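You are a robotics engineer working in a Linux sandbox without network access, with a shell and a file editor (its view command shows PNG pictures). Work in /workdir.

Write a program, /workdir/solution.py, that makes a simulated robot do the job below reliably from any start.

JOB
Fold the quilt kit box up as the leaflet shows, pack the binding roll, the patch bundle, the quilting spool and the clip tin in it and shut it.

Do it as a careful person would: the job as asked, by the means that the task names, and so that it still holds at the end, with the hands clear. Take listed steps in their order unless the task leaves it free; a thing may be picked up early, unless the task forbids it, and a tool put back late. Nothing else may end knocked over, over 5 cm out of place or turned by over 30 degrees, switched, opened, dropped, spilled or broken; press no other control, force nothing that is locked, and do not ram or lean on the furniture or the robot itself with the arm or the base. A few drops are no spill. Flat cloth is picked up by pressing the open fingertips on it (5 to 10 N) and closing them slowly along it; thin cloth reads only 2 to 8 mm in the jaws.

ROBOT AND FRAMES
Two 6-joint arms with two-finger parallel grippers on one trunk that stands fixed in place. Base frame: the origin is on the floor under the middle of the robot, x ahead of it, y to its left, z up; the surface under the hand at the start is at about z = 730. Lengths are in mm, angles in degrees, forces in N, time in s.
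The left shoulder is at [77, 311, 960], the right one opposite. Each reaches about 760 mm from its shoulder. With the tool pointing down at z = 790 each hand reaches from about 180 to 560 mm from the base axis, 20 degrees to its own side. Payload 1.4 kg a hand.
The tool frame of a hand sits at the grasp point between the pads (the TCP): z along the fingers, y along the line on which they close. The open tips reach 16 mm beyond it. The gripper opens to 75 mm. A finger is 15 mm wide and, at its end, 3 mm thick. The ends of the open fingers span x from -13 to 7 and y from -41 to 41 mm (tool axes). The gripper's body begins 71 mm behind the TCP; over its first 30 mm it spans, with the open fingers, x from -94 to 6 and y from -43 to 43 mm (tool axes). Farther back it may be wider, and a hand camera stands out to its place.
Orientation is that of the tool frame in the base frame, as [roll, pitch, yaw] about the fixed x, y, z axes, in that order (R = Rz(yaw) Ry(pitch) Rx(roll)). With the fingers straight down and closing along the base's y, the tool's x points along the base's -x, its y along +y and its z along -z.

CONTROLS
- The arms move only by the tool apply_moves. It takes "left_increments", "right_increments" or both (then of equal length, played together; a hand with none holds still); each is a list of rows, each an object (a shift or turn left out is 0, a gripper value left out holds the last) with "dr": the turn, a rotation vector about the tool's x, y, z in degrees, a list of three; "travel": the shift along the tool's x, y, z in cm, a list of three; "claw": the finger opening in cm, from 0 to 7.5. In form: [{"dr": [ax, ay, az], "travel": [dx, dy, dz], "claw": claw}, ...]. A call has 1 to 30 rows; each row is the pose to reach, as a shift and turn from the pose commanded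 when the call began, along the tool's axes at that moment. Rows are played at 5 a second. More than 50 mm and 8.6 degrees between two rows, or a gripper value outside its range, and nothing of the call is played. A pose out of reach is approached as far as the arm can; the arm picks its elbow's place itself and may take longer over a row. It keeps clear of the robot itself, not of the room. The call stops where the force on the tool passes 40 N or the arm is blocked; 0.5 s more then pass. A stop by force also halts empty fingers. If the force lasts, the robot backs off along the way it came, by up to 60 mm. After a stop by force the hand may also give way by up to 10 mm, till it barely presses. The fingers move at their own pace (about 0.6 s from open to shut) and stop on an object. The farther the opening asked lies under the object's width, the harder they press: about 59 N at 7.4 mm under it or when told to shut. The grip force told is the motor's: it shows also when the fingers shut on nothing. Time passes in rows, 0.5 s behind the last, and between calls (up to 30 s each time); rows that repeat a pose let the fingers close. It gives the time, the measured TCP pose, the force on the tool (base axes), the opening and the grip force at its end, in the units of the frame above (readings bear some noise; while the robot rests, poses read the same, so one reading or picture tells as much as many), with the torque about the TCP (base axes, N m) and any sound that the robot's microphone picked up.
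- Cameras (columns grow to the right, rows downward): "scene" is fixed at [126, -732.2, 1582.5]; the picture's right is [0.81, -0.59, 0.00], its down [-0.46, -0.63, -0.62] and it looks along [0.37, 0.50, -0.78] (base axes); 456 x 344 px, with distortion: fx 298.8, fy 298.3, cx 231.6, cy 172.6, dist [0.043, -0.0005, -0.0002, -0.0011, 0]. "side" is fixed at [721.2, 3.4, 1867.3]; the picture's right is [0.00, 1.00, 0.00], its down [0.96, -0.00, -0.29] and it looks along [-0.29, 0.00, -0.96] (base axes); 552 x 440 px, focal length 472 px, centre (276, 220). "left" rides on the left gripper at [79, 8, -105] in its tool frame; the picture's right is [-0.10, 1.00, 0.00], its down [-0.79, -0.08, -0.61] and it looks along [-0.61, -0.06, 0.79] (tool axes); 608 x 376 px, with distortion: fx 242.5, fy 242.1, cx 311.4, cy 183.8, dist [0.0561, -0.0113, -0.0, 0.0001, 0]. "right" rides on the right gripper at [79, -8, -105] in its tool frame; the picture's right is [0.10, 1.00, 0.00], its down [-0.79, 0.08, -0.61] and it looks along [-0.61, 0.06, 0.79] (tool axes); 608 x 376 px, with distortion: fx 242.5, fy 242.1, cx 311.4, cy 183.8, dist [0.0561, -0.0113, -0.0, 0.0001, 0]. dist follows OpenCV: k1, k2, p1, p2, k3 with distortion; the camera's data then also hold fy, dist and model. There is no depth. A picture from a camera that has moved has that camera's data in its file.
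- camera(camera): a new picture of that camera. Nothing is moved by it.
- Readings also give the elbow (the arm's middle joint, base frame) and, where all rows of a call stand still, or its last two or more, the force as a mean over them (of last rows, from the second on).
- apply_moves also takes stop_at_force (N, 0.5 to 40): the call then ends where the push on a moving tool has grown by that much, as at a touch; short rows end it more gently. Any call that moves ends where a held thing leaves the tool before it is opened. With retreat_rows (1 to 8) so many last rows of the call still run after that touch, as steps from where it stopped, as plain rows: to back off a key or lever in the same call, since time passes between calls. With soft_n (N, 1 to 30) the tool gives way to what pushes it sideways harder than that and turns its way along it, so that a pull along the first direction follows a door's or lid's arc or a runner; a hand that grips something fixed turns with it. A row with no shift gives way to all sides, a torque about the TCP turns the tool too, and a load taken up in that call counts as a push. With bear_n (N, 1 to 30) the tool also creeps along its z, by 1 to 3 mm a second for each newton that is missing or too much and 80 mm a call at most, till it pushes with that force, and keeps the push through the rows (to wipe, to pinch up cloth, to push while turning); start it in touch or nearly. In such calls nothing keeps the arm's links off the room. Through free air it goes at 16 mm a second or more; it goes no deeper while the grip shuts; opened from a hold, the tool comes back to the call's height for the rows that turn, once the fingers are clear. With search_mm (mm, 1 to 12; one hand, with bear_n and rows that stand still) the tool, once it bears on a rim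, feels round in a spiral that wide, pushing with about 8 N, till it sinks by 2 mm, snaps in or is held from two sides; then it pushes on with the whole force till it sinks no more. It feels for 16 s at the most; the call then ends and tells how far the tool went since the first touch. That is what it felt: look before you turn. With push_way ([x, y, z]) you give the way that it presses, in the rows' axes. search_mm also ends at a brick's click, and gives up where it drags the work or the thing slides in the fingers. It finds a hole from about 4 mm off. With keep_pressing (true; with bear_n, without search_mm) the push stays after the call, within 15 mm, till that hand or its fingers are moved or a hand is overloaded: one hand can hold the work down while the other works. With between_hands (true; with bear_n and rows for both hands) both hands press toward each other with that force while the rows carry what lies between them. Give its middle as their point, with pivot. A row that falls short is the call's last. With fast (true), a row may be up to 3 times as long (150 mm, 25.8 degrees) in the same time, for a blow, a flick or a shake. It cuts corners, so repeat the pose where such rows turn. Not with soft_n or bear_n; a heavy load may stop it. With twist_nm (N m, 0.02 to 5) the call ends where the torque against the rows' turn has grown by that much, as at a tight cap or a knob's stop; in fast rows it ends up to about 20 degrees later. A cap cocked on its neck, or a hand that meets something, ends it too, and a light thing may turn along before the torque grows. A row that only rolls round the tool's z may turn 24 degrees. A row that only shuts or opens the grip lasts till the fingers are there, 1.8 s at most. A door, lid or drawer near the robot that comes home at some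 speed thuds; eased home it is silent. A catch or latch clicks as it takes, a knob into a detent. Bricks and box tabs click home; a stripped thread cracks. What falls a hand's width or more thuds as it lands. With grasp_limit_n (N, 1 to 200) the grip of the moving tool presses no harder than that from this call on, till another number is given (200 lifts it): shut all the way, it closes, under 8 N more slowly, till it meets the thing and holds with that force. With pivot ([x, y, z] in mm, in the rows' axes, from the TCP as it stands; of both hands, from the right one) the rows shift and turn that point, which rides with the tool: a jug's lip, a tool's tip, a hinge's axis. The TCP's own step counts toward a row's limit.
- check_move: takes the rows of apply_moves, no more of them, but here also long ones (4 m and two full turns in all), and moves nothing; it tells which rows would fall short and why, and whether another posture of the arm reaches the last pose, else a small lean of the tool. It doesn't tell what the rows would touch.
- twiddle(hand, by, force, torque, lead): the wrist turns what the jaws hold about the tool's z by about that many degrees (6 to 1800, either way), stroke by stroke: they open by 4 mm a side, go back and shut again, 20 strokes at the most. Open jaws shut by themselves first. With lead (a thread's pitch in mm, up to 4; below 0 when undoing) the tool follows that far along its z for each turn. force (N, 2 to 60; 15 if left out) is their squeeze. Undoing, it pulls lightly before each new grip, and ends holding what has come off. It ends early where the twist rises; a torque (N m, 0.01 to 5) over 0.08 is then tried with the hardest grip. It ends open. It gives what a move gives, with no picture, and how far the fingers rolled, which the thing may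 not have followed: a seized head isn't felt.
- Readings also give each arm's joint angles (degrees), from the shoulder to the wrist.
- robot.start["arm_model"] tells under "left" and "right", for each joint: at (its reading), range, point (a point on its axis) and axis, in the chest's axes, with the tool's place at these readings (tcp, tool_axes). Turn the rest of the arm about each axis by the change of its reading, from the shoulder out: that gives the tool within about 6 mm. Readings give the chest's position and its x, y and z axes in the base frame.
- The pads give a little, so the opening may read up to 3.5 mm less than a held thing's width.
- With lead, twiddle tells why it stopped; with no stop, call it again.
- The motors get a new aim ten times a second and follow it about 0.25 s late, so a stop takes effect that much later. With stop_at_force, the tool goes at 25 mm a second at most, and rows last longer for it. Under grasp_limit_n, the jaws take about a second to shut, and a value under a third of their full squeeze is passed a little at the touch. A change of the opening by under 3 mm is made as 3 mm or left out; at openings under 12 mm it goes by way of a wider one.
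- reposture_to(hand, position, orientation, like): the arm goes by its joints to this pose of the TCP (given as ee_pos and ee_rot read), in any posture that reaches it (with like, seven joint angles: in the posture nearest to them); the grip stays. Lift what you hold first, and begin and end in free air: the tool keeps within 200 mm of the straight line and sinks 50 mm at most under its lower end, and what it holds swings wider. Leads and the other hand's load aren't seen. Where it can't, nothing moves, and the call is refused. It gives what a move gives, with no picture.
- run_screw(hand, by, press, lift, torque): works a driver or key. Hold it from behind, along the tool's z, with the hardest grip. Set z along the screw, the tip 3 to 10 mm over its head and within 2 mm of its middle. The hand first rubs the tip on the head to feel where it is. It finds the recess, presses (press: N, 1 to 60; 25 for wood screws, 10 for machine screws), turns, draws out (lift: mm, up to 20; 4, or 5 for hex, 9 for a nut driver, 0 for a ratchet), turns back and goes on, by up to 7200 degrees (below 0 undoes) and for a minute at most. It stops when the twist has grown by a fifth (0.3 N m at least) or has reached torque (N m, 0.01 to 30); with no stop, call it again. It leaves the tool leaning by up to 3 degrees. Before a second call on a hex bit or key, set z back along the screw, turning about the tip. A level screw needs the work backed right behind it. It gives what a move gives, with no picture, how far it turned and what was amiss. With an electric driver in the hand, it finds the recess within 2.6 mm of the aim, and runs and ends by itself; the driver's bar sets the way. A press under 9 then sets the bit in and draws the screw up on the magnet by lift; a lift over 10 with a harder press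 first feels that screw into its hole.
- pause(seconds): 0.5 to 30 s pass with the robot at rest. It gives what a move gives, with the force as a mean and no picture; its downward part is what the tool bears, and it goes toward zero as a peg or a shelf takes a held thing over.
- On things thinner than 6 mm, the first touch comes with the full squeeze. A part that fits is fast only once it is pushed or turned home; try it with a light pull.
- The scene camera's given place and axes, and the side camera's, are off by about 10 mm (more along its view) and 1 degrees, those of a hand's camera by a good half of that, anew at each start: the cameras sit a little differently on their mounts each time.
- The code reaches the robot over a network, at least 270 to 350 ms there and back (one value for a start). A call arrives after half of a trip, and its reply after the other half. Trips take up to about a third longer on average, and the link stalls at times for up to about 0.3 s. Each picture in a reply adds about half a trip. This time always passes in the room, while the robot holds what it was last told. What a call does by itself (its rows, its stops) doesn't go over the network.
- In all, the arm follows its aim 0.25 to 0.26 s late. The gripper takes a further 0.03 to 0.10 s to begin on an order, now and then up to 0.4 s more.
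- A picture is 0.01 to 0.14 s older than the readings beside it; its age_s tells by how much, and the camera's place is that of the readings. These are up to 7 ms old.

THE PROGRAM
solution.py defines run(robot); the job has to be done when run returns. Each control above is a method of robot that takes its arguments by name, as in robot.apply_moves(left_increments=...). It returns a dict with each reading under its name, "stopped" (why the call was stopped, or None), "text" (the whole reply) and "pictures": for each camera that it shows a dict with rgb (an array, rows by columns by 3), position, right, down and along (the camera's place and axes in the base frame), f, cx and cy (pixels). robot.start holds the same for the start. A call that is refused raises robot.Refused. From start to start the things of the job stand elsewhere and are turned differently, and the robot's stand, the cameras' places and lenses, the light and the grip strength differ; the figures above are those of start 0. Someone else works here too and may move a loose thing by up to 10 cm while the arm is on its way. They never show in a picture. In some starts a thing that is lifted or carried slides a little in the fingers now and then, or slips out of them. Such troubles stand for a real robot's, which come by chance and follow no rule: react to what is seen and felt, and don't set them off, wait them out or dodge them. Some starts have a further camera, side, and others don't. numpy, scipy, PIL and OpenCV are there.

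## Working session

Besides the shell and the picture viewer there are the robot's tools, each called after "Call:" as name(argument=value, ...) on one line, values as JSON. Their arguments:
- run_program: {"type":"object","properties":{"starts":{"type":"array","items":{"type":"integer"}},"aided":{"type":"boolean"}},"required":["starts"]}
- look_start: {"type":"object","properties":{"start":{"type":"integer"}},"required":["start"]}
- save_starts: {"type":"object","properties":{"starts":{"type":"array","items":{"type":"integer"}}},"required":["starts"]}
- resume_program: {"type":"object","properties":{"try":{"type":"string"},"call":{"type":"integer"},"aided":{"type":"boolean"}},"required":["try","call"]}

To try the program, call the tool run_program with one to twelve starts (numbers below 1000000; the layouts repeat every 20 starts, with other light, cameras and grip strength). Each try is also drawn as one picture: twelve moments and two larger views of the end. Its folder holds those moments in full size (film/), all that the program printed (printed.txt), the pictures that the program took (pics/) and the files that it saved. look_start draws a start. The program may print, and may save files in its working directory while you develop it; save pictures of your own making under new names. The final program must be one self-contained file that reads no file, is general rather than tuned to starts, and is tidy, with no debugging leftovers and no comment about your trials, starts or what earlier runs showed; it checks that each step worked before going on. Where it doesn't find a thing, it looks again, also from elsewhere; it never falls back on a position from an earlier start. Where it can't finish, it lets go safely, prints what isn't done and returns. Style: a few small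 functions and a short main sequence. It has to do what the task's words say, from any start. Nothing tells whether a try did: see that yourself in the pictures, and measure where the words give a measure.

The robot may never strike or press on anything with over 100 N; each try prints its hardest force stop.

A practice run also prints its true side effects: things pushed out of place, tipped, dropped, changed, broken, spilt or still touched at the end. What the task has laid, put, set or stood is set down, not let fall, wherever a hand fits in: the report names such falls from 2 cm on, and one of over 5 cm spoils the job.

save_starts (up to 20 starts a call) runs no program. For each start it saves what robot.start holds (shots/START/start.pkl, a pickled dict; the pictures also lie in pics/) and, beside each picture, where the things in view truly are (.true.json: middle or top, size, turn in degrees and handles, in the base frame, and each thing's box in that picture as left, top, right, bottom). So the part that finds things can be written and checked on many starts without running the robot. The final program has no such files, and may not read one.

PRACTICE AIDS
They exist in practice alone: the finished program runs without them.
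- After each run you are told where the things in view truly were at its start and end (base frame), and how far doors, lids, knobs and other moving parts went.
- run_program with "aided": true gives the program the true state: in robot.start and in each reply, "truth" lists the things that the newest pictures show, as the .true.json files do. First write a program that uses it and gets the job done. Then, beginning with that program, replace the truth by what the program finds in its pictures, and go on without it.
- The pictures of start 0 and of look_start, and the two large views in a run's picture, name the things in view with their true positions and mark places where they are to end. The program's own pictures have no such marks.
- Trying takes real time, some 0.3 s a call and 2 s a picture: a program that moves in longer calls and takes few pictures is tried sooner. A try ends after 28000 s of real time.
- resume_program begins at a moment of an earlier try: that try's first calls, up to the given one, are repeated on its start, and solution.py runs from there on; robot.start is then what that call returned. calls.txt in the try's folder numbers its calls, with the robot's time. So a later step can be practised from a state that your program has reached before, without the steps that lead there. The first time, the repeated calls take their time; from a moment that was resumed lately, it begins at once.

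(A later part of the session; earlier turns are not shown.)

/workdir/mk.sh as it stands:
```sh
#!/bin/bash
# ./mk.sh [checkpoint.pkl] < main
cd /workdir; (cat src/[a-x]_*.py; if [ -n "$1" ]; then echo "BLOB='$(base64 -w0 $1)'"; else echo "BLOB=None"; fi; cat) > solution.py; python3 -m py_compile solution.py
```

```bash
cd /workdir && sed -i "s#'src/\([a-z_]*\).py'#'\1'#" t.py && python3 t.py && grep -n "def shut_lid" -A16 src/f_lid.py && echo 'def main(w): steps(w)' | ./mk.sh; grep -h "^!" runs/132*/out.txt | grep -v click | cut -c1-200
```

```text
207:def shut_lid(world):
208-    """Shut the box, and again unless a look from above shows its lid lying flush."""
209-    for _ in range(3):
210-        least = 174 if push_shut(world) else 178
211-        park(world.left)
212-        for crease, angle, doubt in (('back', 88, 3), ('lid', 91, 10), ('tuck', 87, 5)):
213-            world.expect(crease, angle, doubt)
214-        review(world, world.right, (0, -100, 250), tool(60),
215-               [{'lid': 78}, {'lid': 55, 'tuck': 50}, {'back': 55, 'lid': 45, 'tuck': 50}])
216-        if world.box.angle['back'] + world.box.angle['lid'] > least:
217-            return
218-    raise Failed('the lid is not shut flush')
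! 36 right ['stopped in row 4 (right hand): the force on the tool passed its limit at 40 N (the readings are from after the stop); the commanded pose is now the me']
! 143 right ['stopped in row 12 (right hand): the held thing left the tool; the commanded pose is now the measured one']
! 325 right ['stopped in row 1 (right hand): the held thing left the tool; the commanded pose is now the measured one']
! 327 right ['stopped in row 1 (right hand): the held thing left the tool; the commanded pose is now the measured one']
! 521 right ['stopped in row 12 (right hand): the held thing left the tool; the commanded pose is now the measured one']
! 140 right ['stopped in row 12 (right hand): the held thing left the tool; the commanded pose is now the measured one']
! 322 right ['stopped in row 1 (right hand): the held thing left the tool; the commanded pose is now the measured one']
! 324 right ['stopped in row 1 (right hand): the held thing left the tool; the commanded pose is now the measured one']
! 325 right ['stopped in row 1 (right hand): the held thing left the tool; the commanded pose is now the measured one']
! 487 right ['stopped in row 11 (right hand): the held thing left the tool; the commanded pose is now the measured one']
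! 114 right ['stopped in row 4 (right hand): the force on the tool passed its limit at 40 N (the readings are from after the stop); the commanded pose is now the me']
! 345 right ['stopped in row 1 (right hand): the held thing left the tool; the commanded pose is now the measured one']
! 347 right ['stopped in row 1 (right hand): the held thing left the tool; the commanded pose is now the measured one']
! 349 right ['stopped in row 1 (right hand): the held thing left the tool; the commanded pose is now the measured one']
! 201 right ['right hand out of reach, approached as far as the arm can: row 3 (row 3: joint 4 at its end (1 is at the shoulder); short by 12.0 mm and 5.0 degrees)']
! 234 right ['stopped in row 5 (right hand): the force on the tool passed its limit at 40 N (the readings are from after the stop); the commanded pose is now the me']
! 255 right ['right hand out of reach, approached as far as the arm can: row 3 (row 3: joint 4 at its end (1 is at the shoulder); short by 12.0 mm and 5.0 degrees)']
! 275 right ['right hand out of reach, approached as far as the arm can: row 3 (row 3: joint 4 at its end (1 is at the shoulder); short by 12.0 mm and 5.0 degrees)']
! 329 right ['stopped in row 1 (right hand): the held thing left the tool; the commanded pose is now the measured one']
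! 525 right ['stopped in row 12 (right hand): the held thing left the tool; the commanded pose is now the measured one']
! 565 right ['right hand out of reach, approached as far as the arm can: row 2 (row 2: the arm would meet the other arm; short by 5.0 mm and 0.0 degrees)']
! 566 right ['right hand out of reach, approached as far as the arm can: row 1 (row 1: the arm would meet the other arm; short by 10.0 mm and 2.0 degrees)']
! 48 right ["right hand out of reach, approached as far as the arm can: row 7 (row 7: the arm would meet the robot's body; short by 12.0 mm and 3.0 degrees)"]
! 61 right ["right hand out of reach, approached as far as the arm can: row 7 (row 7: the arm would meet the robot's body; short by 12.0 mm and 2.0 degrees)"]
! 74 right ["right hand out of reach, approached as far as the arm can: row 7 (row 7: the arm would meet the robot's body; short by 11.0 mm and 2.0 degrees)"]
! 143 right ['stopped in row 11 (right hand): the held thing left the tool; the commanded pose is now the measured one']
! 212 right ['right hand out of reach, approached as far as the arm can: row 2 (row 2: joint 4 at its end (1 is at the shoulder); short by 21.0 mm and 8.0 degrees)']
! 244 right ['stopped in row 5 (right hand): the force on the tool passed its limit at 40 N (the readings are from after the stop); the commanded pose is now the me']
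! 274 right ['right hand out of reach, approached as far as the arm can: row 2 (row 2: joint 4 at its end (1 is at the shoulder); short by 20.0 mm and 7.0 degrees)']
! 296 right ['right hand out of reach, approached as far as the arm can: row 3 (row 3: joint 4 at its end (1 is at the shoulder); short by 4.0 mm and 2.0 degrees)']
! 330 right ['stopped in row 1 (right hand): the held thing left the tool; the commanded pose is now the measured one']
! 475 right ['stopped in row 11 (right hand): the held thing left the tool; the commanded pose is now the measured one']
! 521 right ['stopped in row 12 (right hand): the held thing left the tool; the commanded pose is now the measured one']
! 139 right ['stopped in row 11 (right hand): the held thing left the tool; the commanded pose is now the measured one']
! 323 right ['stopped in row 1 (right hand): the held thing left the tool; the commanded pose is now the measured one']
! 325 right ['stopped in row 1 (right hand): the held thing left the tool; the commanded pose is now the measured one']
! 516 right ['stopped in row 12 (right hand): the held thing left the tool; the commanded pose is now the measured one']
! 138 right ['stopped in row 11 (right hand): the held thing left the tool; the commanded pose is now the measured one']
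! 330 right ['stopped in row 1 (right hand): the held thing left the tool; the commanded pose is now the measured one']
! 480 right ['stopped in row 11 (right hand): the held thing left the tool; the commanded pose is now the measured one']
! 523 right ['stopped in row 12 (right hand): the held thing left the tool; the commanded pose is now the measured one']
! 139 right ['stopped in row 11 (right hand): the held thing left the tool; the commanded pose is now the measured one']
! 317 right ['stopped in row 1 (right hand): the held thing left the tool; the commanded pose is now the measured one']
! 319 right ['stopped in row 1 (right hand): the held thing left the tool; the commanded pose is now the measured one']
! 321 right ['stopped in row 1 (right hand): the held thing left the tool; the commanded pose is now the measured one']
! 381 right ["right hand out of reach, approached as far as the arm can: row 8 (row 8: the arm would meet the robot's body; short by 4.0 mm and 1.0 degrees)"]
! 404 right ["right hand out of reach, approached as far as the arm can: row 8 (row 8: the arm would meet the robot's body; short by 3.0 mm and 1.0 degrees)"]
! 520 right ['stopped in row 12 (right hand): the held thing left the tool; the commanded pose is now the measured one']
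! 561 right ['right hand out of reach, approached as far as the arm can: row 1 (row 1: the arm would meet the other arm; short by 4.0 mm and 0.0 degrees)']
! 562 right ['right hand out of reach, approached as far as the arm can: row 1 (row 1: the arm would meet the other arm; short by 13.0 mm and 2.0 degrees)']
```

Call:
run_program(starts=[3001,3003,3025,3006,3008,3009,3010,3031,3012,3014,3015,3017], aided=true)

```text
start 3001: the program ran to its end; ended at 1485 s after 778 calls; force stops 0; side effects: none; picture: runs/133_start3001/film.png
truly, at the start (base frame, mm): quilt kit box middle [365.0, -73.0, 731.0], turned -171.0 degrees; binding roll middle [280.0, 193.0, 753.0], turned -12.0 degrees; quilt kit box inside top [365.0, -75.0, 733.0], turned -171.0 degrees; patch bundle middle [367.0, 301.0, 749.0], turned -8.0 degrees; quilting spool middle [356.0, 205.0, 755.0], turned -12.0 degrees; clip tin middle [294.0, 294.0, 747.0], turned -15.0 degrees; parts board middle [324.0, 247.0, 734.0], turned -11.0 degrees; quilt kit box right front ear middle [230.0, 16.0, 731.0], turned to -0.0 degrees (shut 90.0, open 0.0); quilt kit box right side middle [248.0, -93.0, 731.0], turned to 0.0 degrees (shut 90.0, open 0.0); quilt kit box front wall middle [347.0, 34.0, 731.0], turned to -0.0 degrees (shut 90.0, open 0.0); quilt kit box wall top middle [342.0, 62.0, 731.0], turned to -0.0 degrees (shut 90.0, open 0.0); quilt kit box inner wall middle [338.0, 90.0, 731.0], turned to -0.0 degrees (shut 90.0, open 0.0); quilt kit box right back ear middle [266.0, -200.0, 731.0], turned to 0.0 degrees (shut 90.0, open 0.0); quilt kit box back wall middle [383.0, -181.0, 731.0], turned to -0.0 degrees (shut 90.0, open 0.0); quilt kit box left front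 ear middle [464.0, 54.0, 731.0], turned to -0.0 degrees (shut 90.0, open 0.0); quilt kit box left side middle [482.0, -54.0, 731.0], turned to 0.0 degrees (shut 90.0, open 0.0)
truly, at the end (base frame, mm): quilt kit box middle [366.0, -112.0, 731.0], turned 179.0 degrees; binding roll middle [328.0, -150.0, 748.0], turned -32.0 degrees; quilt kit box inside top [366.0, -113.0, 733.0], turned 179.0 degrees; patch bundle middle [403.0, -88.0, 744.0], turned -91.0 degrees; quilting spool middle [402.0, -151.0, 750.0], turned -41.0 degrees; clip tin middle [326.0, -86.0, 742.0], turned 179.0 degrees; quilt kit box lid middle [366.0, -118.0, 780.0], turned to 93.1 degrees (shut 90.0, open 0.0); quilt kit box back wall middle [365.0, -197.0, 757.0], turned to 88.1 degrees (shut 90.0, open 0.0); quilt kit box right back ear middle [299.0, -190.0, 757.0], turned to 93.6 degrees (shut 90.0, open 0.0); quilt kit box left back ear middle [431.0, -193.0, 757.0], turned to 91.2 degrees (shut 90.0, open 0.0); quilt kit box right lid wing middle [277.0, -114.0, 760.0], turned to 89.1 degrees (shut 90.0, open 0.0); quilt kit box left lid wing middle [455.0, -117.0, 760.0], turned to 89.7 degrees (shut 90.0, open 0.0); quilt kit box right side middle [273.0, -110.0, 757.0], turned to 89.5 degrees (shut 90.0, open 0.0); quilt kit box left side middle [460.0, -113.0, 757.0], turned to 89.4 degrees (shut 90.0, open 0.0); quilt kit box wall top middle [368.0, -31.0, 782.0], turned to 83.2 degrees (shut 90.0, open 0.0); parts board middle [324.0, 248.0, 734.0], turned -11.0 degrees
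truly, parts that move: quilt kit box right front ear turns from 90 (shut) to 0 (open) degrees: -0 at the start, -33 to 167.8 on the way, 89.6 at the end; quilt kit box right side turns from 90 (shut) to 0 (open) degrees: 0 at the start, 0 to 149.3 on the way, 89.5 at the end; quilt kit box front wall turns from 90 (shut) to 0 (open) degrees: -0 at the start, -0.1 to 90.6 on the way, 89.5 at the end; quilt kit box wall top turns from 90 (shut) to 0 (open) degrees: -0 at the start, -0.2 to 89.5 on the way, 83.2 at the end; quilt kit box inner wall turns from 90 (shut) to 0 (open) degrees: -0 at the start, -0 to 126.4 on the way, 96 at the end; quilt kit box right back ear turns from 90 (shut) to 0 (open) degrees: 0 at the start, -33.5 to 172 on the way, 93.6 at the end; quilt kit box back wall turns from 90 (shut) to 0 (open) degrees: -0 at the start, -0.3 to 90.6 on the way, 88.1 at the end; quilt kit box left front ear turns from 90 (shut) to 0 (open) degrees: -0 at the start, -41.4 to 172 on the way, 89.6 at the end

start 3003: the program ran to its end; ended at 1472 s after 745 calls; force stops 0; side effects: none; picture: runs/133_start3003/film.png
truly, at the start (base frame, mm): quilt kit box middle [393.0, -210.0, 731.0], turned 141.0 degrees; binding roll middle [478.0, 269.0, 753.0], turned -133.0 degrees; quilt kit box inside top [392.0, -211.0, 733.0], turned 141.0 degrees; patch bundle middle [526.0, 138.0, 749.0], turned -129.0 degrees; quilting spool middle [449.0, 198.0, 755.0], turned -133.0 degrees; clip tin middle [557.0, 204.0, 747.0], turned -136.0 degrees; quilt kit box right front ear middle [371.0, -50.0, 731.0], turned to -0.0 degrees (shut 90.0, open 0.0); quilt kit box right side middle [301.0, -135.0, 731.0], turned to 0.0 degrees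 (shut 90.0, open 0.0); quilt kit box front wall middle [462.0, -125.0, 731.0], turned to -0.0 degrees (shut 90.0, open 0.0); quilt kit box wall top middle [480.0, -103.0, 731.0], turned to -0.0 degrees (shut 90.0, open 0.0); parts board middle [502.0, 204.0, 734.0], turned -133.0 degrees; quilt kit box right back ear middle [232.0, -219.0, 731.0], turned to 0.0 degrees (shut 90.0, open 0.0); quilt kit box inner wall middle [498.0, -82.0, 731.0], turned to -0.0 degrees (shut 90.0, open 0.0); quilt kit box back wall middle [324.0, -295.0, 731.0], turned to -0.0 degrees (shut 90.0, open 0.0); quilt kit box left front ear middle [554.0, -200.0, 731.0], turned to -0.0 degrees (shut 90.0, open 0.0); quilt kit box left side middle [485.0, -285.0, 731.0], turned to 0.0 degrees (shut 90.0, open 0.0)
truly, at the end (base frame, mm): quilt kit box middle [357.0, -121.0, 731.0], turned 178.0 degrees; binding roll middle [317.0, -156.0, 748.0], turned -168.0 degrees; quilt kit box inside top [357.0, -122.0, 733.0], turned 178.0 degrees; patch bundle middle [395.0, -93.0, 744.0], turned 88.0 degrees; quilting spool middle [390.0, -157.0, 750.0], turned -135.0 degrees; clip tin middle [320.0, -92.0, 742.0], turned 178.0 degrees; quilt kit box lid middle [357.0, -127.0, 780.0], turned to 93.1 degrees (shut 90.0, open 0.0); quilt kit box back wall middle [354.0, -205.0, 757.0], turned to 88.0 degrees (shut 90.0, open 0.0); quilt kit box right back ear middle [289.0, -197.0, 757.0], turned to 92.9 degrees (shut 90.0, open 0.0); quilt kit box left back ear middle [420.0, -202.0, 757.0], turned to 92.4 degrees (shut 90.0, open 0.0); quilt kit box right lid wing middle [268.0, -121.0, 761.0], turned to 90.0 degrees (shut 90.0, open 0.0); quilt kit box left lid wing middle [446.0, -128.0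, 761.0], turned to 89.7 degrees (shut 90.0, open 0.0); quilt kit box right side middle [263.0, -117.0, 757.0], turned to 89.4 degrees (shut 90.0, open 0.0); quilt kit box left side middle [451.0, -124.0, 757.0], turned to 89.4 degrees (shut 90.0, open 0.0); quilt kit box wall top middle [360.0, -40.0, 782.0], turned to 84.0 degrees (shut 90.0, open 0.0); quilt kit box lid flap middle [360.0, -48.0, 758.0], turned to 86.7 degrees (shut 90.0, open 0.0)
truly, parts that move: quilt kit box right front ear turns from 90 (shut) to 0 (open) degrees: -0 at the start, -34.7 to 172 on the way, 89.6 at the end; quilt kit box right side turns from 90 (shut) to 0 (open) degrees: 0 at the start, 0 to 149.6 on the way, 89.4 at the end; quilt kit box front wall turns from 90 (shut) to 0 (open) degrees: -0 at the start, -0.1 to 90.6 on the way, 89.5 at the end; quilt kit box wall top turns from 90 (shut) to 0 (open) degrees: -0 at the start, -0.3 to 89.9 on the way, 84 at the end; quilt kit box right back ear turns from 90 (shut) to 0 (open) degrees: 0 at the start, -35.2 to 172 on the way, 92.9 at the end; quilt kit box inner wall turns from 90 (shut) to 0 (open) degrees: -0 at the start, -0 to 127.8 on the way, 95.1 at the end; quilt kit box back wall turns from 90 (shut) to 0 (open) degrees: -0 at the start, -0.4 to 90.6 on the way, 88 at the end; quilt kit box left front ear turns from 90 (shut) to 0 (open) degrees: -0 at the start, -40.7 to 172 on the way, 89.6 at the end

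start 3025: the program ran to its end; ended at 1463 s after 755 calls; force stops 1, the hardest at 40 N; side effects: none; picture: runs/133_start3025/film.png
truly, at the start (base frame, mm): quilt kit box middle [393.0, -274.0, 731.0], turned 164.0 degrees; binding roll middle [449.0, 57.0, 753.0], turned 119.0 degrees; quilt kit box inside top [392.0, -276.0, 733.0], turned 164.0 degrees; patch bundle middle [310.0, 54.0, 749.0], turned 123.0 degrees; quilting spool middle [391.0, 108.0, 755.0], turned 119.0 degrees; clip tin middle [362.0, 3.0, 747.0], turned 116.0 degrees; quilt kit box back wall middle [363.0, -380.0, 731.0], turned to -0.0 degrees (shut 90.0, open 0.0); quilt kit box right side middle [279.0, -242.0, 731.0], turned to 0.0 degrees (shut 90.0, open 0.0); quilt kit box left side middle [507.0, -306.0, 731.0], turned to 0.0 degrees (shut 90.0, open 0.0); quilt kit box right back ear middle [250.0, -347.0, 731.0], turned to 0.0 degrees (shut 90.0, open 0.0); quilt kit box left back ear middle [478.0, -411.0, 731.0], turned to 0.0 degrees (shut 90.0, open 0.0); quilt kit box front wall middle [422.0, -169.0, 731.0], turned to -0.0 degrees (shut 90.0, open 0.0); quilt kit box wall top middle [430.0, -142.0, 731.0], turned to -0.0 degrees (shut 90.0, open 0.0); quilt kit box lid middle [336.0, -480.0, 731.0], turned to 0.0 degrees (shut 90.0, open 0.0); quilt kit box right front ear middle [308.0, -137.0, 731.0], turned to -0.0 degrees (shut 90.0, open 0.0); quilt kit box left front ear middle [537.0, -200.0, 731.0], turned to -0.0 degrees (shut 90.0, open 0.0)
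truly, at the end (base frame, mm): quilt kit box middle [354.0, -153.0, 731.0], turned 179.0 degrees; binding roll middle [315.0, -186.0, 748.0], turned 93.0 degrees; quilt kit box inside top [354.0, -155.0, 733.0], turned 179.0 degrees; patch bundle middle [389.0, -132.0, 744.0], turned 89.0 degrees; quilting spool middle [391.0, -200.0, 750.0], turned 90.0 degrees; clip tin middle [314.0, -130.0, 742.0], turned -1.0 degrees; quilt kit box lid middle [354.0, -160.0, 781.0], turned to 92.9 degrees (shut 90.0, open 0.0); quilt kit box back wall middle [352.0, -238.0, 757.0], turned to 87.8 degrees (shut 90.0, open 0.0); quilt kit box right back ear middle [287.0, -232.0, 757.0], turned to 91.7 degrees (shut 90.0, open 0.0); quilt kit box left back ear middle [418.0, -235.0, 757.0], turned to 91.6 degrees (shut 90.0, open 0.0); quilt kit box right lid wing middle [265.0, -155.0, 761.0], turned to 89.7 degrees (shut 90.0, open 0.0); quilt kit box left lid wing middle [443.0, -159.0, 761.0], turned to 90.1 degrees (shut 90.0, open 0.0); quilt kit box right side middle [260.0, -151.0, 757.0], turned to 89.7 degrees (shut 90.0, open 0.0); quilt kit box left side middle [448.0, -155.0, 757.0], turned to 89.4 degrees (shut 90.0, open 0.0); quilt kit box wall top middle [356.0, -72.0, 782.0], turned to 86.3 degrees (shut 90.0, open 0.0); quilt kit box lid flap middle [356.0, -81.0, 759.0], turned to 86.8 degrees (shut 90.0, open 0.0)
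truly, parts that move: quilt kit box back wall turns from 90 (shut) to 0 (open) degrees: -0 at the start, -0.3 to 90.6 on the way, 87.8 at the end; quilt kit box right side turns from 90 (shut) to 0 (open) degrees: 0 at the start, 0 to 149.5 on the way, 89.7 at the end; quilt kit box left side turns from 90 (shut) to 0 (open) degrees: 0 at the start, 0 to 151.8 on the way, 89.4 at the end; quilt kit box right back ear turns from 90 (shut) to 0 (open) degrees: 0 at the start, -34.5 to 172 on the way, 91.7 at the end; quilt kit box left back ear turns from 90 (shut) to 0 (open) degrees: 0 at the start, -43.6 to 172 on the way, 91.6 at the end; quilt kit box front wall turns from 90 (shut) to 0 (open) degrees: -0 at the start, -0.3 to 90.7 on the way, 89.4 at the end; quilt kit box wall top turns from 90 (shut) to 0 (open) degrees: -0 at the start, -0.1 to 89.7 on the way, 86.3 at the end; quilt kit box lid turns from 90 (shut) to 0 (open) degrees: 0 at the start, -1.5 to 92.9 on the way, 92.9 at the end

start 3006: the program ran to its end; ended at 1485 s after 775 calls; force stops 0; side effects: none; picture: runs/133_start3006/film.png
truly, at the start (base frame, mm): quilt kit box middle [449.0, -127.0, 731.0], turned 148.0 degrees; binding roll middle [439.0, 269.0, 753.0], turned 160.0 degrees; quilt kit box inside top [448.0, -129.0, 733.0], turned 148.0 degrees; patch bundle middle [336.0, 175.0, 749.0], turned 164.0 degrees; quilting spool middle [362.0, 269.0, 755.0], turned 160.0 degrees; clip tin middle [409.0, 171.0, 747.0], turned 157.0 degrees; quilt kit box right side middle [348.0, -64.0, 731.0], turned to 0.0 degrees (shut 90.0, open 0.0); quilt kit box right back ear middle [291.0, -156.0, 731.0], turned to 0.0 degrees (shut 90.0, open 0.0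); parts board middle [387.0, 222.0, 734.0], turned 160.0 degrees; quilt kit box back wall middle [390.0, -220.0, 731.0], turned to -0.0 degrees (shut 90.0, open 0.0); quilt kit box right front ear middle [407.0, 29.0, 731.0], turned to -0.0 degrees (shut 90.0, open 0.0); quilt kit box right lid wing middle [241.0, -252.0, 731.0], turned to 0.0 degrees (shut 90.0, open 0.0); quilt kit box front wall middle [507.0, -35.0, 731.0], turned to -0.0 degrees (shut 90.0, open 0.0); quilt kit box wall top middle [522.0, -11.0, 731.0], turned to -0.0 degrees (shut 90.0, open 0.0); quilt kit box lid middle [335.0, -308.0, 731.0], turned to 0.0 degrees (shut 90.0, open 0.0); quilt kit box inner wall middle [537.0, 13.0, 731.0], turned to -0.0 degrees (shut 90.0, open 0.0)
truly, at the end (base frame, mm): quilt kit box middle [382.0, -116.0, 731.0], turned 179.0 degrees; binding roll middle [343.0, -155.0, 748.0], turned 125.0 degrees; quilt kit box inside top [382.0, -118.0, 733.0], turned 179.0 degrees; patch bundle middle [417.0, -91.0, 744.0], turned 180.0 degrees; quilting spool middle [400.0, -152.0, 750.0], turned 125.0 degrees; clip tin middle [343.0, -94.0, 742.0], turned 179.0 degrees; quilt kit box lid middle [382.0, -123.0, 781.0], turned to 93.0 degrees (shut 90.0, open 0.0); quilt kit box back wall middle [380.0, -201.0, 757.0], turned to 87.6 degrees (shut 90.0, open 0.0); quilt kit box right back ear middle [315.0, -196.0, 757.0], turned to 90.1 degrees (shut 90.0, open 0.0); quilt kit box left back ear middle [445.0, -197.0, 756.0], turned to 90.5 degrees (shut 90.0, open 0.0); quilt kit box right lid wing middle [292.0, -119.0, 761.0], turned to 89.4 degrees (shut 90.0, open 0.0); quilt kit box left lid wing middle [471.0, -121.0, 761.0], turned to 89.3 degrees (shut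 90.0, open 0.0); quilt kit box left side middle [475.0, -117.0, 757.0], turned to 91.1 degrees (shut 90.0, open 0.0); quilt kit box right side middle [288.0, -115.0, 757.0], turned to 89.4 degrees (shut 90.0, open 0.0); quilt kit box wall top middle [383.0, -35.0, 782.0], turned to 82.0 degrees (shut 90.0, open 0.0); quilt kit box lid flap middle [383.0, -43.0, 759.0], turned to 86.8 degrees (shut 90.0, open 0.0)
truly, parts that move: quilt kit box right side turns from 90 (shut) to 0 (open) degrees: 0 at the start, 0 to 149.7 on the way, 89.4 at the end; quilt kit box right back ear turns from 90 (shut) to 0 (open) degrees: 0 at the start, -35.1 to 172 on the way, 90.1 at the end; quilt kit box back wall turns from 90 (shut) to 0 (open) degrees: -0 at the start, -0.4 to 90.6 on the way, 87.6 at the end; quilt kit box right front ear turns from 90 (shut) to 0 (open) degrees: -0 at the start, -34.7 to 167.7 on the way, 89.6 at the end; quilt kit box right lid wing turns from 90 (shut) to 0 (open) degrees: 0 at the start, 0 to 149.9 on the way, 89.4 at the end; quilt kit box front wall turns from 90 (shut) to 0 (open) degrees: -0 at the start, -0.1 to 90.6 on the way, 89.5 at the end; quilt kit box wall top turns from 90 (shut) to 0 (open) degrees: -0 at the start, -0.3 to 88.6 on the way, 82 at the end; quilt kit box lid turns from 90 (shut) to 0 (open) degrees: 0 at the start, -0.5 to 93 on the way, 93 at the end

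start 3008: the program ran to its end; ended at 797 s after 408 calls; force stops 0; side effects: none; picture: runs/133_start3008/film.png
truly, at the start (base frame, mm): quilt kit box middle [470.0, -60.0, 731.0], turned 167.0 degrees; binding roll middle [412.0, 268.0, 753.0], turned -42.0 degrees; quilt kit box inside top [469.0, -61.0, 733.0], turned 167.0 degrees; patch bundle middle [543.0, 318.0, 749.0], turned -38.0 degrees; quilting spool middle [484.0, 240.0, 755.0], turned -42.0 degrees; clip tin middle [476.0, 348.0, 747.0], turned -45.0 degrees; quilt kit box right side middle [354.0, -33.0, 731.0], turned to 0.0 degrees (shut 90.0, open 0.0); quilt kit box right back ear middle [330.0, -139.0, 731.0], turned to 0.0 degrees (shut 90.0, open 0.0); quilt kit box right front ear middle [379.0, 74.0, 731.0], turned to -0.0 degrees (shut 90.0, open 0.0); parts board middle [477.0, 293.0, 734.0], turned -42.0 degrees; quilt kit box right lid wing middle [315.0, -246.0, 731.0], turned to 0.0 degrees (shut 90.0, open 0.0); quilt kit box back wall middle [445.0, -166.0, 731.0], turned to -0.0 degrees (shut 90.0, open 0.0); quilt kit box front wall middle [494.0, 47.0, 731.0], turned to -0.0 degrees (shut 90.0, open 0.0); quilt kit box wall top middle [501.0, 75.0, 731.0], turned to -0.0 degrees (shut 90.0, open 0.0); quilt kit box lid middle [422.0, -267.0, 731.0], turned to 0.0 degrees (shut 90.0, open 0.0); quilt kit box inner wall middle [507.0, 102.0, 731.0], turned to -0.0 degrees (shut 90.0, open 0.0)
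truly, at the end (base frame, mm): quilt kit box middle [378.0, -224.0, 732.0], turned -176.0 degrees; binding roll middle [412.0, 268.0, 753.0], turned -42.0 degrees; quilt kit box inside top [378.0, -226.0, 733.0], turned -176.0 degrees; patch bundle middle [543.0, 318.0, 749.0], turned -38.0 degrees; quilting spool middle [484.0, 240.0, 755.0], turned -42.0 degrees; clip tin middle [476.0, 348.0, 747.0], turned -45.0 degrees; quilt kit box inner wall middle [367.0, -75.0, 758.0], turned to 64.9 degrees (shut 90.0, open 0.0); quilt kit box left side middle [471.0, -217.0, 757.0], turned to 91.0 degrees (shut 90.0, open 0.0); quilt kit box right side middle [283.0, -231.0, 757.0], turned to 84.1 degrees (shut 90.0, open 0.0); quilt kit box right front ear middle [305.0, -146.0, 759.0], turned to 85.1 degrees (shut 90.0, open 0.0); quilt kit box right back ear middle [316.0, -318.0, 759.0], turned to 72.2 degrees (shut 90.0, open 0.0); quilt kit box left front ear middle [436.0, -139.0, 756.0], turned to 90.2 degrees (shut 90.0, open 0.0); quilt kit box left back ear middle [452.0, -311.0, 756.0], turned to 66.5 degrees (shut 90.0, open 0.0); quilt kit box wall top middle [368.0, -87.0, 735.0], turned to 0.9 degrees (shut 90.0, open 0.0); quilt kit box back wall middle [386.0, -333.0, 732.0], turned to 0.0 degrees (shut 90.0, open 0.0); quilt kit box front wall middle [370.0, -115.0, 733.0], turned to 3.2 degrees (shut 90.0, open 0.0)
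truly, parts that move: quilt kit box right side turns from 90 (shut) to 0 (open) degrees: 0 at the start, 0 to 149.7 on the way, 84.1 at the end; quilt kit box right back ear turns from 90 (shut) to 0 (open) degrees: 0 at the start, -35.1 to 141.3 on the way, 72.2 at the end; quilt kit box right front ear turns from 90 (shut) to 0 (open) degrees: -0 at the start, -34.7 to 165.8 on the way, 85.1 at the end; quilt kit box right lid wing turns from 90 (shut) to 0 (open) degrees: 0 at the start, 0 to 0.2 on the way, 0.2 at the end; quilt kit box back wall turns from 90 (shut) to 0 (open) degrees: -0 at the start, -0 to 0.8 on the way, 0 at the end; quilt kit box front wall turns from 90 (shut) to 0 (open) degrees: -0 at the start, -0.2 to 14.1 on the way, 3.2 at the end; quilt kit box wall top turns from 90 (shut) to 0 (open) degrees: -0 at the start, -0.2 to 11.3 on the way, 0.9 at the end; quilt kit box lid turns from 90 (shut) to 0 (open) degrees: 0 at the start, -0.1 to 0 on the way, -0 at the end
FAILED the front wall does not lock

start 3009: the program ran to its end; ended at 1478 s after 740 calls; force stops 0; side effects: none; picture: runs/133_start3009/film.png
truly, at the start (base frame, mm): quilt kit box middle [476.0, -263.0, 731.0], turned -172.0 degrees; binding roll middle [383.0, 93.0, 753.0], turned -38.0 degrees; quilt kit box inside top [476.0, -265.0, 733.0], turned -172.0 degrees; patch bundle middle [510.0, 150.0, 749.0], turned -34.0 degrees; quilting spool middle [456.0, 69.0, 755.0], turned -38.0 degrees; clip tin middle [441.0, 177.0, 747.0], turned -41.0 degrees; quilt kit box right front ear middle [343.0, -171.0, 731.0], turned to -0.0 degrees (shut 90.0, open 0.0); quilt kit box inner wall middle [452.0, -99.0, 731.0], turned to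 -0.0 degrees (shut 90.0, open 0.0); quilt kit box wall top middle [456.0, -127.0, 731.0], turned to -0.0 degrees (shut 90.0, open 0.0); quilt kit box front wall middle [460.0, -155.0, 731.0], turned to -0.0 degrees (shut 90.0, open 0.0); quilt kit box right side middle [358.0, -280.0, 731.0], turned to 0.0 degrees (shut 90.0, open 0.0); parts board middle [446.0, 122.0, 734.0], turned -38.0 degrees; quilt kit box left front ear middle [578.0, -137.0, 731.0], turned to -0.0 degrees (shut 90.0, open 0.0); quilt kit box right back ear middle [374.0, -387.0, 731.0], turned to 0.0 degrees (shut 90.0, open 0.0); quilt kit box left side middle [593.0, -246.0, 731.0], turned to 0.0 degrees (shut 90.0, open 0.0); quilt kit box back wall middle [491.0, -371.0, 731.0], turned to -0.0 degrees (shut 90.0, open 0.0)
truly, at the end (base frame, mm): quilt kit box middle [365.0, -113.0, 731.0], turned 178.0 degrees; binding roll middle [324.0, -153.0, 748.0], turned -75.0 degrees; quilt kit box inside top [365.0, -115.0, 733.0], turned 178.0 degrees; patch bundle middle [407.0, -90.0, 744.0], turned -91.0 degrees; quilting spool middle [399.0, -149.0, 750.0], turned -71.0 degrees; clip tin middle [325.0, -89.0, 742.0], turned 178.0 degrees; quilt kit box lid middle [364.0, -120.0, 781.0], turned to 92.6 degrees (shut 90.0, open 0.0); quilt kit box back wall middle [362.0, -198.0, 757.0], turned to 87.5 degrees (shut 90.0, open 0.0); quilt kit box right back ear middle [297.0, -192.0, 757.0], turned to 89.9 degrees (shut 90.0, open 0.0); quilt kit box left back ear middle [428.0, -196.0, 757.0], turned to 89.9 degrees (shut 90.0, open 0.0); quilt kit box right lid wing middle [275.0, -114.0, 762.0], turned to 89.4 degrees (shut 90.0, open 0.0); quilt kit box left lid wing middle [454.0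, -120.0, 762.0], turned to 89.7 degrees (shut 90.0, open 0.0); quilt kit box right side middle [271.0, -110.0, 757.0], turned to 89.5 degrees (shut 90.0, open 0.0); quilt kit box left side middle [458.0, -116.0, 757.0], turned to 89.5 degrees (shut 90.0, open 0.0); quilt kit box wall top middle [367.0, -32.0, 782.0], turned to 82.9 degrees (shut 90.0, open 0.0); quilt kit box lid flap middle [367.0, -41.0, 760.0], turned to 87.0 degrees (shut 90.0, open 0.0)
truly, parts that move: quilt kit box right front ear turns from 90 (shut) to 0 (open) degrees: -0 at the start, -33.5 to 168.7 on the way, 89.6 at the end; quilt kit box inner wall turns from 90 (shut) to 0 (open) degrees: -0 at the start, -0 to 128.1 on the way, 96.2 at the end; quilt kit box wall top turns from 90 (shut) to 0 (open) degrees: -0 at the start, -0.3 to 90 on the way, 82.9 at the end; quilt kit box front wall turns from 90 (shut) to 0 (open) degrees: -0 at the start, -0.1 to 90.6 on the way, 89.5 at the end; quilt kit box right side turns from 90 (shut) to 0 (open) degrees: 0 at the start, 0 to 149.4 on the way, 89.5 at the end; quilt kit box left front ear turns from 90 (shut) to 0 (open) degrees: -0 at the start, -38.8 to 172 on the way, 89.6 at the end; quilt kit box right back ear turns from 90 (shut) to 0 (open) degrees: 0 at the start, -34 to 172 on the way, 89.9 at the end; quilt kit box left side turns from 90 (shut) to 0 (open) degrees: 0 at the start, 0 to 150.6 on the way, 89.5 at the end

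start 3010: the program ran to its end; ended at 1552 s after 784 calls; force stops 0; side effects: none; picture: runs/133_start3010/film.png
truly, at the start (base frame, mm): quilt kit box middle [486.0, -195.0, 731.0], turned -180.0 degrees; binding roll middle [595.0, 198.0, 753.0], turned 142.0 degrees; quilt kit box inside top [486.0, -196.0, 733.0], turned -180.0 degrees; patch bundle middle [468.0, 139.0, 749.0], turned 146.0 degrees; quilting spool middle [522.0, 220.0, 755.0], turned 142.0 degrees; clip tin middle [537.0, 113.0, 747.0], turned 139.0 degrees; quilt kit box right side middle [367.0, -195.0, 731.0], turned to 0.0 degrees (shut 90.0, open 0.0); quilt kit box right front ear middle [367.0, -85.0, 731.0], turned to -0.0 degrees (shut 90.0, open 0.0); quilt kit box front wall middle [486.0, -85.0, 731.0], turned to -0.0 degrees (shut 90.0, open 0.0); quilt kit box wall top middle [486.0, -57.0, 731.0], turned to -0.0 degrees (shut 90.0, open 0.0); quilt kit box right back ear middle [368.0, -304.0, 731.0], turned to 0.0 degrees (shut 90.0, open 0.0); quilt kit box inner wall middle [485.0, -29.0, 731.0], turned to -0.0 degrees (shut 90.0, open 0.0); quilt kit box back wall middle [486.0, -304.0, 731.0], turned to -0.0 degrees (shut 90.0, open 0.0); quilt kit box left side middle [605.0, -194.0, 731.0], turned to 0.0 degrees (shut 90.0, open 0.0); quilt kit box left front ear middle [604.0, -84.0, 731.0], turned to -0.0 degrees (shut 90.0, open 0.0); quilt kit box right lid wing middle [378.0, -412.0, 731.0], turned to 0.0 degrees (shut 90.0, open 0.0)
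truly, at the end (base frame, mm): quilt kit box middle [376.0, -118.0, 731.0], turned 179.0 degrees; binding roll middle [336.0, -155.0, 748.0], turned 110.0 degrees; quilt kit box inside top [376.0, -120.0, 733.0], turned 179.0 degrees; patch bundle middle [418.0, -93.0, 744.0], turned 89.0 degrees; quilting spool middle [414.0, -157.0, 750.0], turned 111.0 degrees; clip tin middle [337.0, -90.0, 742.0], turned 0.0 degrees; quilt kit box lid middle [376.0, -125.0, 781.0], turned to 92.8 degrees (shut 90.0, open 0.0); quilt kit box back wall middle [375.0, -203.0, 757.0], turned to 87.8 degrees (shut 90.0, open 0.0); quilt kit box left back ear middle [440.0, -199.0, 757.0], turned to 92.0 degrees (shut 90.0, open 0.0); quilt kit box right back ear middle [309.0, -197.0, 757.0], turned to 91.8 degrees (shut 90.0, open 0.0); quilt kit box left lid wing middle [465.0, -123.0, 761.0], turned to 90.1 degrees (shut 90.0, open 0.0); quilt kit box right lid wing middle [287.0, -121.0, 761.0], turned to 89.2 degrees (shut 90.0, open 0.0); quilt kit box left side middle [470.0, -120.0, 757.0], turned to 89.8 degrees (shut 90.0, open 0.0); quilt kit box right side middle [282.0, -117.0, 757.0], turned to 89.3 degrees (shut 90.0, open 0.0); quilt kit box wall top middle [377.0, -37.0, 782.0], turned to 81.8 degrees (shut 90.0, open 0.0); quilt kit box lid flap middle [377.0, -46.0, 759.0], turned to 87.0 degrees (shut 90.0, open 0.0)
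truly, parts that move: quilt kit box right side turns from 90 (shut) to 0 (open) degrees: 0 at the start, 0 to 148.4 on the way, 89.3 at the end; quilt kit box right front ear turns from 90 (shut) to 0 (open) degrees: -0 at the start, -29.1 to 168.4 on the way, 89.6 at the end; quilt kit box front wall turns from 90 (shut) to 0 (open) degrees: -0 at the start, -0.1 to 90.6 on the way, 89.5 at the end; quilt kit box wall top turns from 90 (shut) to 0 (open) degrees: -0 at the start, -0.3 to 89.5 on the way, 81.8 at the end; quilt kit box right back ear turns from 90 (shut) to 0 (open) degrees: 0 at the start, -29.7 to 172 on the way, 91.8 at the end; quilt kit box inner wall turns from 90 (shut) to 0 (open) degrees: -0 at the start, -0 to 126.6 on the way, 97.3 at the end; quilt kit box back wall turns from 90 (shut) to 0 (open) degrees: -0 at the start, -0.2 to 90.6 on the way, 87.8 at the end; quilt kit box left side turns from 90 (shut) to 0 (open) degrees: 0 at the start, 0 to 151.3 on the way, 89.8 at the end

start 3031: the program ran to its end; ended at 1534 s after 775 calls; force stops 0; side effects: none; picture: runs/133_start3031/film.png
truly, at the start (base frame, mm): quilt kit box middle [354.0, -296.0, 731.0], turned -174.0 degrees; binding roll middle [389.0, 32.0, 753.0], turned 100.0 degrees; quilt kit box inside top [354.0, -298.0, 733.0], turned -174.0 degrees; patch bundle middle [256.0, 74.0, 749.0], turned 104.0 degrees; quilting spool middle [350.0, 99.0, 755.0], turned 100.0 degrees; clip tin middle [290.0, 9.0, 747.0], turned 97.0 degrees; parts board middle [323.0, 53.0, 734.0], turned 100.0 degrees; quilt kit box wall top middle [340.0, -159.0, 731.0], turned to -0.0 degrees (shut 90.0, open 0.0); quilt kit box front wall middle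 [342.0, -187.0, 731.0], turned to -0.0 degrees (shut 90.0, open 0.0); quilt kit box right front ear middle [224.0, -198.0, 731.0], turned to -0.0 degrees (shut 90.0, open 0.0); quilt kit box inner wall middle [337.0, -131.0, 731.0], turned to -0.0 degrees (shut 90.0, open 0.0); quilt kit box right side middle [235.0, -308.0, 731.0], turned to 0.0 degrees (shut 90.0, open 0.0); quilt kit box left front ear middle [460.0, -174.0, 731.0], turned to -0.0 degrees (shut 90.0, open 0.0); quilt kit box left side middle [472.0, -284.0, 731.0], turned to 0.0 degrees (shut 90.0, open 0.0); quilt kit box back wall middle [365.0, -405.0, 731.0], turned to -0.0 degrees (shut 90.0, open 0.0); quilt kit box right back ear middle [247.0, -416.0, 731.0], turned to 0.0 degrees (shut 90.0, open 0.0)
truly, at the end (base frame, mm): quilt kit box middle [359.0, -134.0, 731.0], turned 178.0 degrees; binding roll middle [319.0, -169.0, 748.0], turned 60.0 degrees; quilt kit box inside top [359.0, -136.0, 733.0], turned 178.0 degrees; patch bundle middle [398.0, -111.0, 744.0], turned 87.0 degrees; quilting spool middle [394.0, -174.0, 750.0], turned 75.0 degrees; clip tin middle [322.0, -106.0, 742.0], turned -2.0 degrees; quilt kit box lid middle [358.0, -141.0, 780.0], turned to 93.2 degrees (shut 90.0, open 0.0); quilt kit box back wall middle [355.0, -219.0, 757.0], turned to 87.6 degrees (shut 90.0, open 0.0); quilt kit box right back ear middle [290.0, -212.0, 757.0], turned to 90.3 degrees (shut 90.0, open 0.0); quilt kit box left back ear middle [421.0, -217.0, 757.0], turned to 90.3 degrees (shut 90.0, open 0.0); quilt kit box right lid wing middle [269.0, -135.0, 761.0], turned to 89.3 degrees (shut 90.0, open 0.0); quilt kit box left lid wing middle [448.0, -142.0, 761.0], turned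 to 89.7 degrees (shut 90.0, open 0.0); quilt kit box right side middle [265.0, -130.0, 757.0], turned to 89.6 degrees (shut 90.0, open 0.0); quilt kit box left side middle [452.0, -138.0, 757.0], turned to 89.5 degrees (shut 90.0, open 0.0); quilt kit box wall top middle [362.0, -53.0, 782.0], turned to 84.1 degrees (shut 90.0, open 0.0); quilt kit box lid flap middle [362.0, -62.0, 759.0], turned to 86.6 degrees (shut 90.0, open 0.0)
truly, parts that move: quilt kit box wall top turns from 90 (shut) to 0 (open) degrees: -0 at the start, -0.2 to 89.9 on the way, 84.1 at the end; quilt kit box front wall turns from 90 (shut) to 0 (open) degrees: -0 at the start, -0.1 to 90.6 on the way, 89.5 at the end; quilt kit box right front ear turns from 90 (shut) to 0 (open) degrees: -0 at the start, -36.7 to 170.6 on the way, 89.6 at the end; quilt kit box inner wall turns from 90 (shut) to 0 (open) degrees: -0 at the start, -0 to 127.6 on the way, 95.1 at the end; quilt kit box right side turns from 90 (shut) to 0 (open) degrees: 0 at the start, 0 to 150.1 on the way, 89.6 at the end; quilt kit box left front ear turns from 90 (shut) to 0 (open) degrees: -0 at the start, -42.9 to 172 on the way, 89.6 at the end; quilt kit box left side turns from 90 (shut) to 0 (open) degrees: 0 at the start, 0 to 151.7 on the way, 89.5 at the end; quilt kit box back wall turns from 90 (shut) to 0 (open) degrees: -0 at the start, -0.5 to 90.6 on the way, 87.6 at the end

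start 3012: the program ran to its end; ended at 1467 s after 763 calls; force stops 0; side effects: none; picture: runs/133_start3012/film.png
truly, at the start (base frame, mm): quilt kit box middle [396.0, -286.0, 731.0], turned -174.0 degrees; binding roll middle [380.0, 186.0, 753.0], turned -142.0 degrees; quilt kit box inside top [397.0, -288.0, 733.0], turned -174.0 degrees; patch bundle middle [406.0, 49.0, 749.0], turned -138.0 degrees; quilting spool middle [340.0, 121.0, 755.0], turned -142.0 degrees; clip tin middle [447.0, 109.0, 747.0], turned -145.0 degrees; quilt kit box right front ear middle [267.0, -189.0, 731.0], turned to -0.0 degrees (shut 90.0, open 0.0); parts board middle [393.0, 118.0, 734.0], turned -142.0 degrees; quilt kit box inner wall middle [379.0, -121.0, 731.0], turned to -0.0 degrees (shut 90.0, open 0.0); quilt kit box wall top middle [382.0, -149.0, 731.0], turned to -0.0 degrees (shut 90.0, open 0.0); quilt kit box front wall middle [385.0, -177.0, 731.0], turned to -0.0 degrees (shut 90.0, open 0.0); quilt kit box right side middle [278.0, -298.0, 731.0], turned to 0.0 degrees (shut 90.0, open 0.0); quilt kit box left front ear middle [503.0, -164.0, 731.0], turned to -0.0 degrees (shut 90.0, open 0.0); quilt kit box left side middle [514.0, -274.0, 731.0], turned to 0.0 degrees (shut 90.0, open 0.0); quilt kit box right back ear middle [290.0, -406.0, 731.0], turned to 0.0 degrees (shut 90.0, open 0.0); quilt kit box back wall middle [408.0, -395.0, 731.0], turned to -0.0 degrees (shut 90.0, open 0.0)
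truly, at the end (base frame, mm): quilt kit box middle [365.0, -116.0, 731.0], turned 177.0 degrees; binding roll middle [324.0, -153.0, 748.0], turned -170.0 degrees; quilt kit box inside top [364.0, -118.0, 733.0], turned 177.0 degrees; patch bundle middle [403.0, -95.0, 744.0], turned 87.0 degrees; quilting spool middle [399.0, -151.0, 750.0], turned -172.0 degrees; clip tin middle [326.0, -88.0, 742.0], turned 177.0 degrees; quilt kit box lid middle [364.0, -123.0, 780.0], turned to 93.2 degrees (shut 90.0, open 0.0); quilt kit box back wall middle [361.0, -201.0, 757.0], turned to 87.7 degrees (shut 90.0, open 0.0); quilt kit box left back ear middle [426.0, -199.0, 757.0], turned to 90.7 degrees (shut 90.0, open 0.0); quilt kit box right back ear middle [295.0, -193.0, 757.0], turned to 90.8 degrees (shut 90.0, open 0.0); quilt kit box left lid wing middle [453.0, -124.0, 761.0], turned to 89.7 degrees (shut 90.0, open 0.0); quilt kit box right lid wing middle [275.0, -116.0, 761.0], turned to 89.9 degrees (shut 90.0, open 0.0); quilt kit box left side middle [458.0, -120.0, 757.0], turned to 89.3 degrees (shut 90.0, open 0.0); quilt kit box right side middle [271.0, -112.0, 757.0], turned to 89.6 degrees (shut 90.0, open 0.0); quilt kit box wall top middle [368.0, -35.0, 782.0], turned to 83.7 degrees (shut 90.0, open 0.0); quilt kit box lid flap middle [368.0, -43.0, 759.0], turned to 86.6 degrees (shut 90.0, open 0.0)
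truly, parts that move: quilt kit box right front ear turns from 90 (shut) to 0 (open) degrees: -0 at the start, -35.8 to 166.4 on the way, 89.6 at the end; quilt kit box inner wall turns from 90 (shut) to 0 (open) degrees: -0 at the start, -0 to 130.9 on the way, 95.4 at the end; quilt kit box wall top turns from 90 (shut) to 0 (open) degrees: -0 at the start, -0.2 to 89.8 on the way, 83.7 at the end; quilt kit box front wall turns from 90 (shut) to 0 (open) degrees: -0 at the start, -0.2 to 90.6 on the way, 89.5 at the end; quilt kit box right side turns from 90 (shut) to 0 (open) degrees: 0 at the start, 0 to 149.9 on the way, 89.6 at the end; quilt kit box left front ear turns from 90 (shut) to 0 (open) degrees: -0 at the start, -42.8 to 167.8 on the way, 89.6 at the end; quilt kit box left side turns from 90 (shut) to 0 (open) degrees: 0 at the start, 0 to 151.6 on the way, 89.3 at the end; quilt kit box right back ear turns from 90 (shut) to 0 (open) degrees: 0 at the start, -36.3 to 172 on the way, 90.8 at the end

start 3014: the program ran to its end; ended at 1559 s after 783 calls; force stops 0; side effects: none; picture: runs/133_start3014/film.png
truly, at the start (base frame, mm): quilt kit box middle [467.0, -165.0, 731.0], turned 171.0 degrees; binding roll middle [611.0, 184.0, 753.0], turned 73.0 degrees; quilt kit box inside top [467.0, -167.0, 733.0], turned 171.0 degrees; patch bundle middle [511.0, 281.0, 749.0], turned 77.0 degrees; quilting spool middle [606.0, 261.0, 755.0], turned 73.0 degrees; clip tin middle [512.0, 208.0, 747.0], turned 70.0 degrees; quilt kit box right front ear middle [367.0, -39.0, 731.0], turned to -0.0 degrees (shut 90.0, open 0.0); quilt kit box right side middle [350.0, -147.0, 731.0], turned to 0.0 degrees (shut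 90.0, open 0.0); parts board middle [561.0, 233.0, 734.0], turned 73.0 degrees; quilt kit box right back ear middle [333.0, -255.0, 731.0], turned to 0.0 degrees (shut 90.0, open 0.0); quilt kit box front wall middle [484.0, -57.0, 731.0], turned to -0.0 degrees (shut 90.0, open 0.0); quilt kit box wall top middle [488.0, -29.0, 731.0], turned to -0.0 degrees (shut 90.0, open 0.0); quilt kit box inner wall middle [493.0, -2.0, 731.0], turned to -0.0 degrees (shut 90.0, open 0.0); quilt kit box back wall middle [450.0, -273.0, 731.0], turned to -0.0 degrees (shut 90.0, open 0.0); quilt kit box right lid wing middle [327.0, -363.0, 731.0], turned to 0.0 degrees (shut 90.0, open 0.0); quilt kit box left front ear middle [601.0, -75.0, 731.0], turned to -0.0 degrees (shut 90.0, open 0.0)
truly, at the end (base frame, mm): quilt kit box middle [363.0, -111.0, 731.0], turned 178.0 degrees; binding roll middle [327.0, -146.0, 748.0], turned 25.0 degrees; quilt kit box inside top [363.0, -113.0, 733.0], turned 178.0 degrees; patch bundle middle [402.0, -86.0, 744.0], turned -90.0 degrees; quilting spool middle [402.0, -149.0, 750.0], turned 32.0 degrees; clip tin middle [325.0, -87.0, 742.0], turned -1.0 degrees; quilt kit box lid middle [363.0, -118.0, 781.0], turned to 92.8 degrees (shut 90.0, open 0.0); quilt kit box back wall middle [361.0, -196.0, 757.0], turned to 87.6 degrees (shut 90.0, open 0.0); quilt kit box left back ear middle [426.0, -193.0, 757.0], turned to 90.7 degrees (shut 90.0, open 0.0); quilt kit box right back ear middle [295.0, -190.0, 757.0], turned to 90.8 degrees (shut 90.0, open 0.0); quilt kit box left lid wing middle [452.0, -117.0, 762.0], turned to 89.7 degrees (shut 90.0, open 0.0); quilt kit box right lid wing middle [274.0, -113.0, 762.0], turned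 to 89.3 degrees (shut 90.0, open 0.0); quilt kit box left side middle [457.0, -114.0, 757.0], turned to 89.5 degrees (shut 90.0, open 0.0); quilt kit box right side middle [269.0, -109.0, 757.0], turned to 89.6 degrees (shut 90.0, open 0.0); quilt kit box wall top middle [365.0, -30.0, 782.0], turned to 84.6 degrees (shut 90.0, open 0.0); quilt kit box lid flap middle [365.0, -38.0, 760.0], turned to 87.0 degrees (shut 90.0, open 0.0)
truly, parts that move: quilt kit box right front ear turns from 90 (shut) to 0 (open) degrees: -0 at the start, -34.2 to 167.1 on the way, 89.6 at the end; quilt kit box right side turns from 90 (shut) to 0 (open) degrees: 0 at the start, 0 to 149.5 on the way, 89.6 at the end; quilt kit box right back ear turns from 90 (shut) to 0 (open) degrees: 0 at the start, -34.7 to 172 on the way, 90.8 at the end; quilt kit box front wall turns from 90 (shut) to 0 (open) degrees: -0 at the start, -0.1 to 90.6 on the way, 89.4 at the end; quilt kit box wall top turns from 90 (shut) to 0 (open) degrees: -0 at the start, -0.3 to 90.2 on the way, 84.6 at the end; quilt kit box inner wall turns from 90 (shut) to 0 (open) degrees: -0 at the start, -0 to 127.3 on the way, 94.6 at the end; quilt kit box back wall turns from 90 (shut) to 0 (open) degrees: -0 at the start, -0.6 to 90.7 on the way, 87.6 at the end; quilt kit box right lid wing turns from 90 (shut) to 0 (open) degrees: 0 at the start, 0 to 150.7 on the way, 89.3 at the end

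start 3015: the program ran to its end; ended at 1495 s after 762 calls; force stops 0; side effects: none; picture: runs/133_start3015/film.png
truly, at the start (base frame, mm): quilt kit box middle [430.0, -160.0, 731.0], turned 176.0 degrees; binding roll middle [426.0, 140.0, 753.0], turned -14.0 degrees; quilt kit box inside top [429.0, -161.0, 733.0], turned 176.0 degrees; patch bundle middle [519.0, 245.0, 749.0], turned -10.0 degrees; quilting spool middle [502.0, 149.0, 755.0], turned -14.0 degrees; clip tin middle [445.0, 241.0, 747.0], turned -17.0 degrees; parts board middle [472.0, 193.0, 734.0], turned -14.0 degrees; quilt kit box right front ear middle [318.0, -42.0, 731.0], turned to -0.0 degrees (shut 90.0, open 0.0); quilt kit box right side middle [311.0, -152.0, 731.0], turned to 0.0 degrees (shut 90.0, open 0.0); quilt kit box inner wall middle [440.0, 5.0, 731.0], turned to -0.0 degrees (shut 90.0, open 0.0); quilt kit box front wall middle [437.0, -51.0, 731.0], turned to -0.0 degrees (shut 90.0, open 0.0); quilt kit box wall top middle [438.0, -22.0, 731.0], turned to -0.0 degrees (shut 90.0, open 0.0); quilt kit box right back ear middle [304.0, -261.0, 731.0], turned to 0.0 degrees (shut 90.0, open 0.0); quilt kit box back wall middle [423.0, -269.0, 731.0], turned to -0.0 degrees (shut 90.0, open 0.0); quilt kit box left front ear middle [555.0, -58.0, 731.0], turned to -0.0 degrees (shut 90.0, open 0.0); quilt kit box left side middle [548.0, -167.0, 731.0], turned to 0.0 degrees (shut 90.0, open 0.0)
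truly, at the end (base frame, mm): quilt kit box middle [367.0, -112.0, 731.0], turned 179.0 degrees; binding roll middle [332.0, -149.0, 748.0], turned -49.0 degrees; quilt kit box inside top [367.0, -114.0, 733.0], turned 179.0 degrees; patch bundle middle [405.0, -87.0, 744.0], turned -91.0 degrees; quilting spool middle [398.0, -145.0, 750.0], turned 7.0 degrees; clip tin middle [328.0, -88.0, 742.0], turned -2.0 degrees; quilt kit box lid middle [367.0, -119.0, 781.0], turned to 92.6 degrees (shut 90.0, open 0.0); quilt kit box back wall middle [365.0, -197.0, 757.0], turned to 87.9 degrees (shut 90.0, open 0.0); quilt kit box right back ear middle [300.0, -190.0, 757.0], turned to 92.9 degrees (shut 90.0, open 0.0); quilt kit box left back ear middle [431.0, -193.0, 757.0], turned to 93.0 degrees (shut 90.0, open 0.0); quilt kit box right lid wing middle [278.0, -114.0, 761.0], turned to 88.7 degrees (shut 90.0, open 0.0); quilt kit box left lid wing middle [456.0, -118.0, 761.0], turned to 90.7 degrees (shut 90.0, open 0.0); quilt kit box right side middle [273.0, -111.0, 757.0], turned to 89.3 degrees (shut 90.0, open 0.0); quilt kit box left side middle [461.0, -114.0, 757.0], turned to 89.4 degrees (shut 90.0, open 0.0); quilt kit box wall top middle [369.0, -31.0, 782.0], turned to 82.8 degrees (shut 90.0, open 0.0); quilt kit box lid flap middle [368.0, -40.0, 759.0], turned to 87.2 degrees (shut 90.0, open 0.0)
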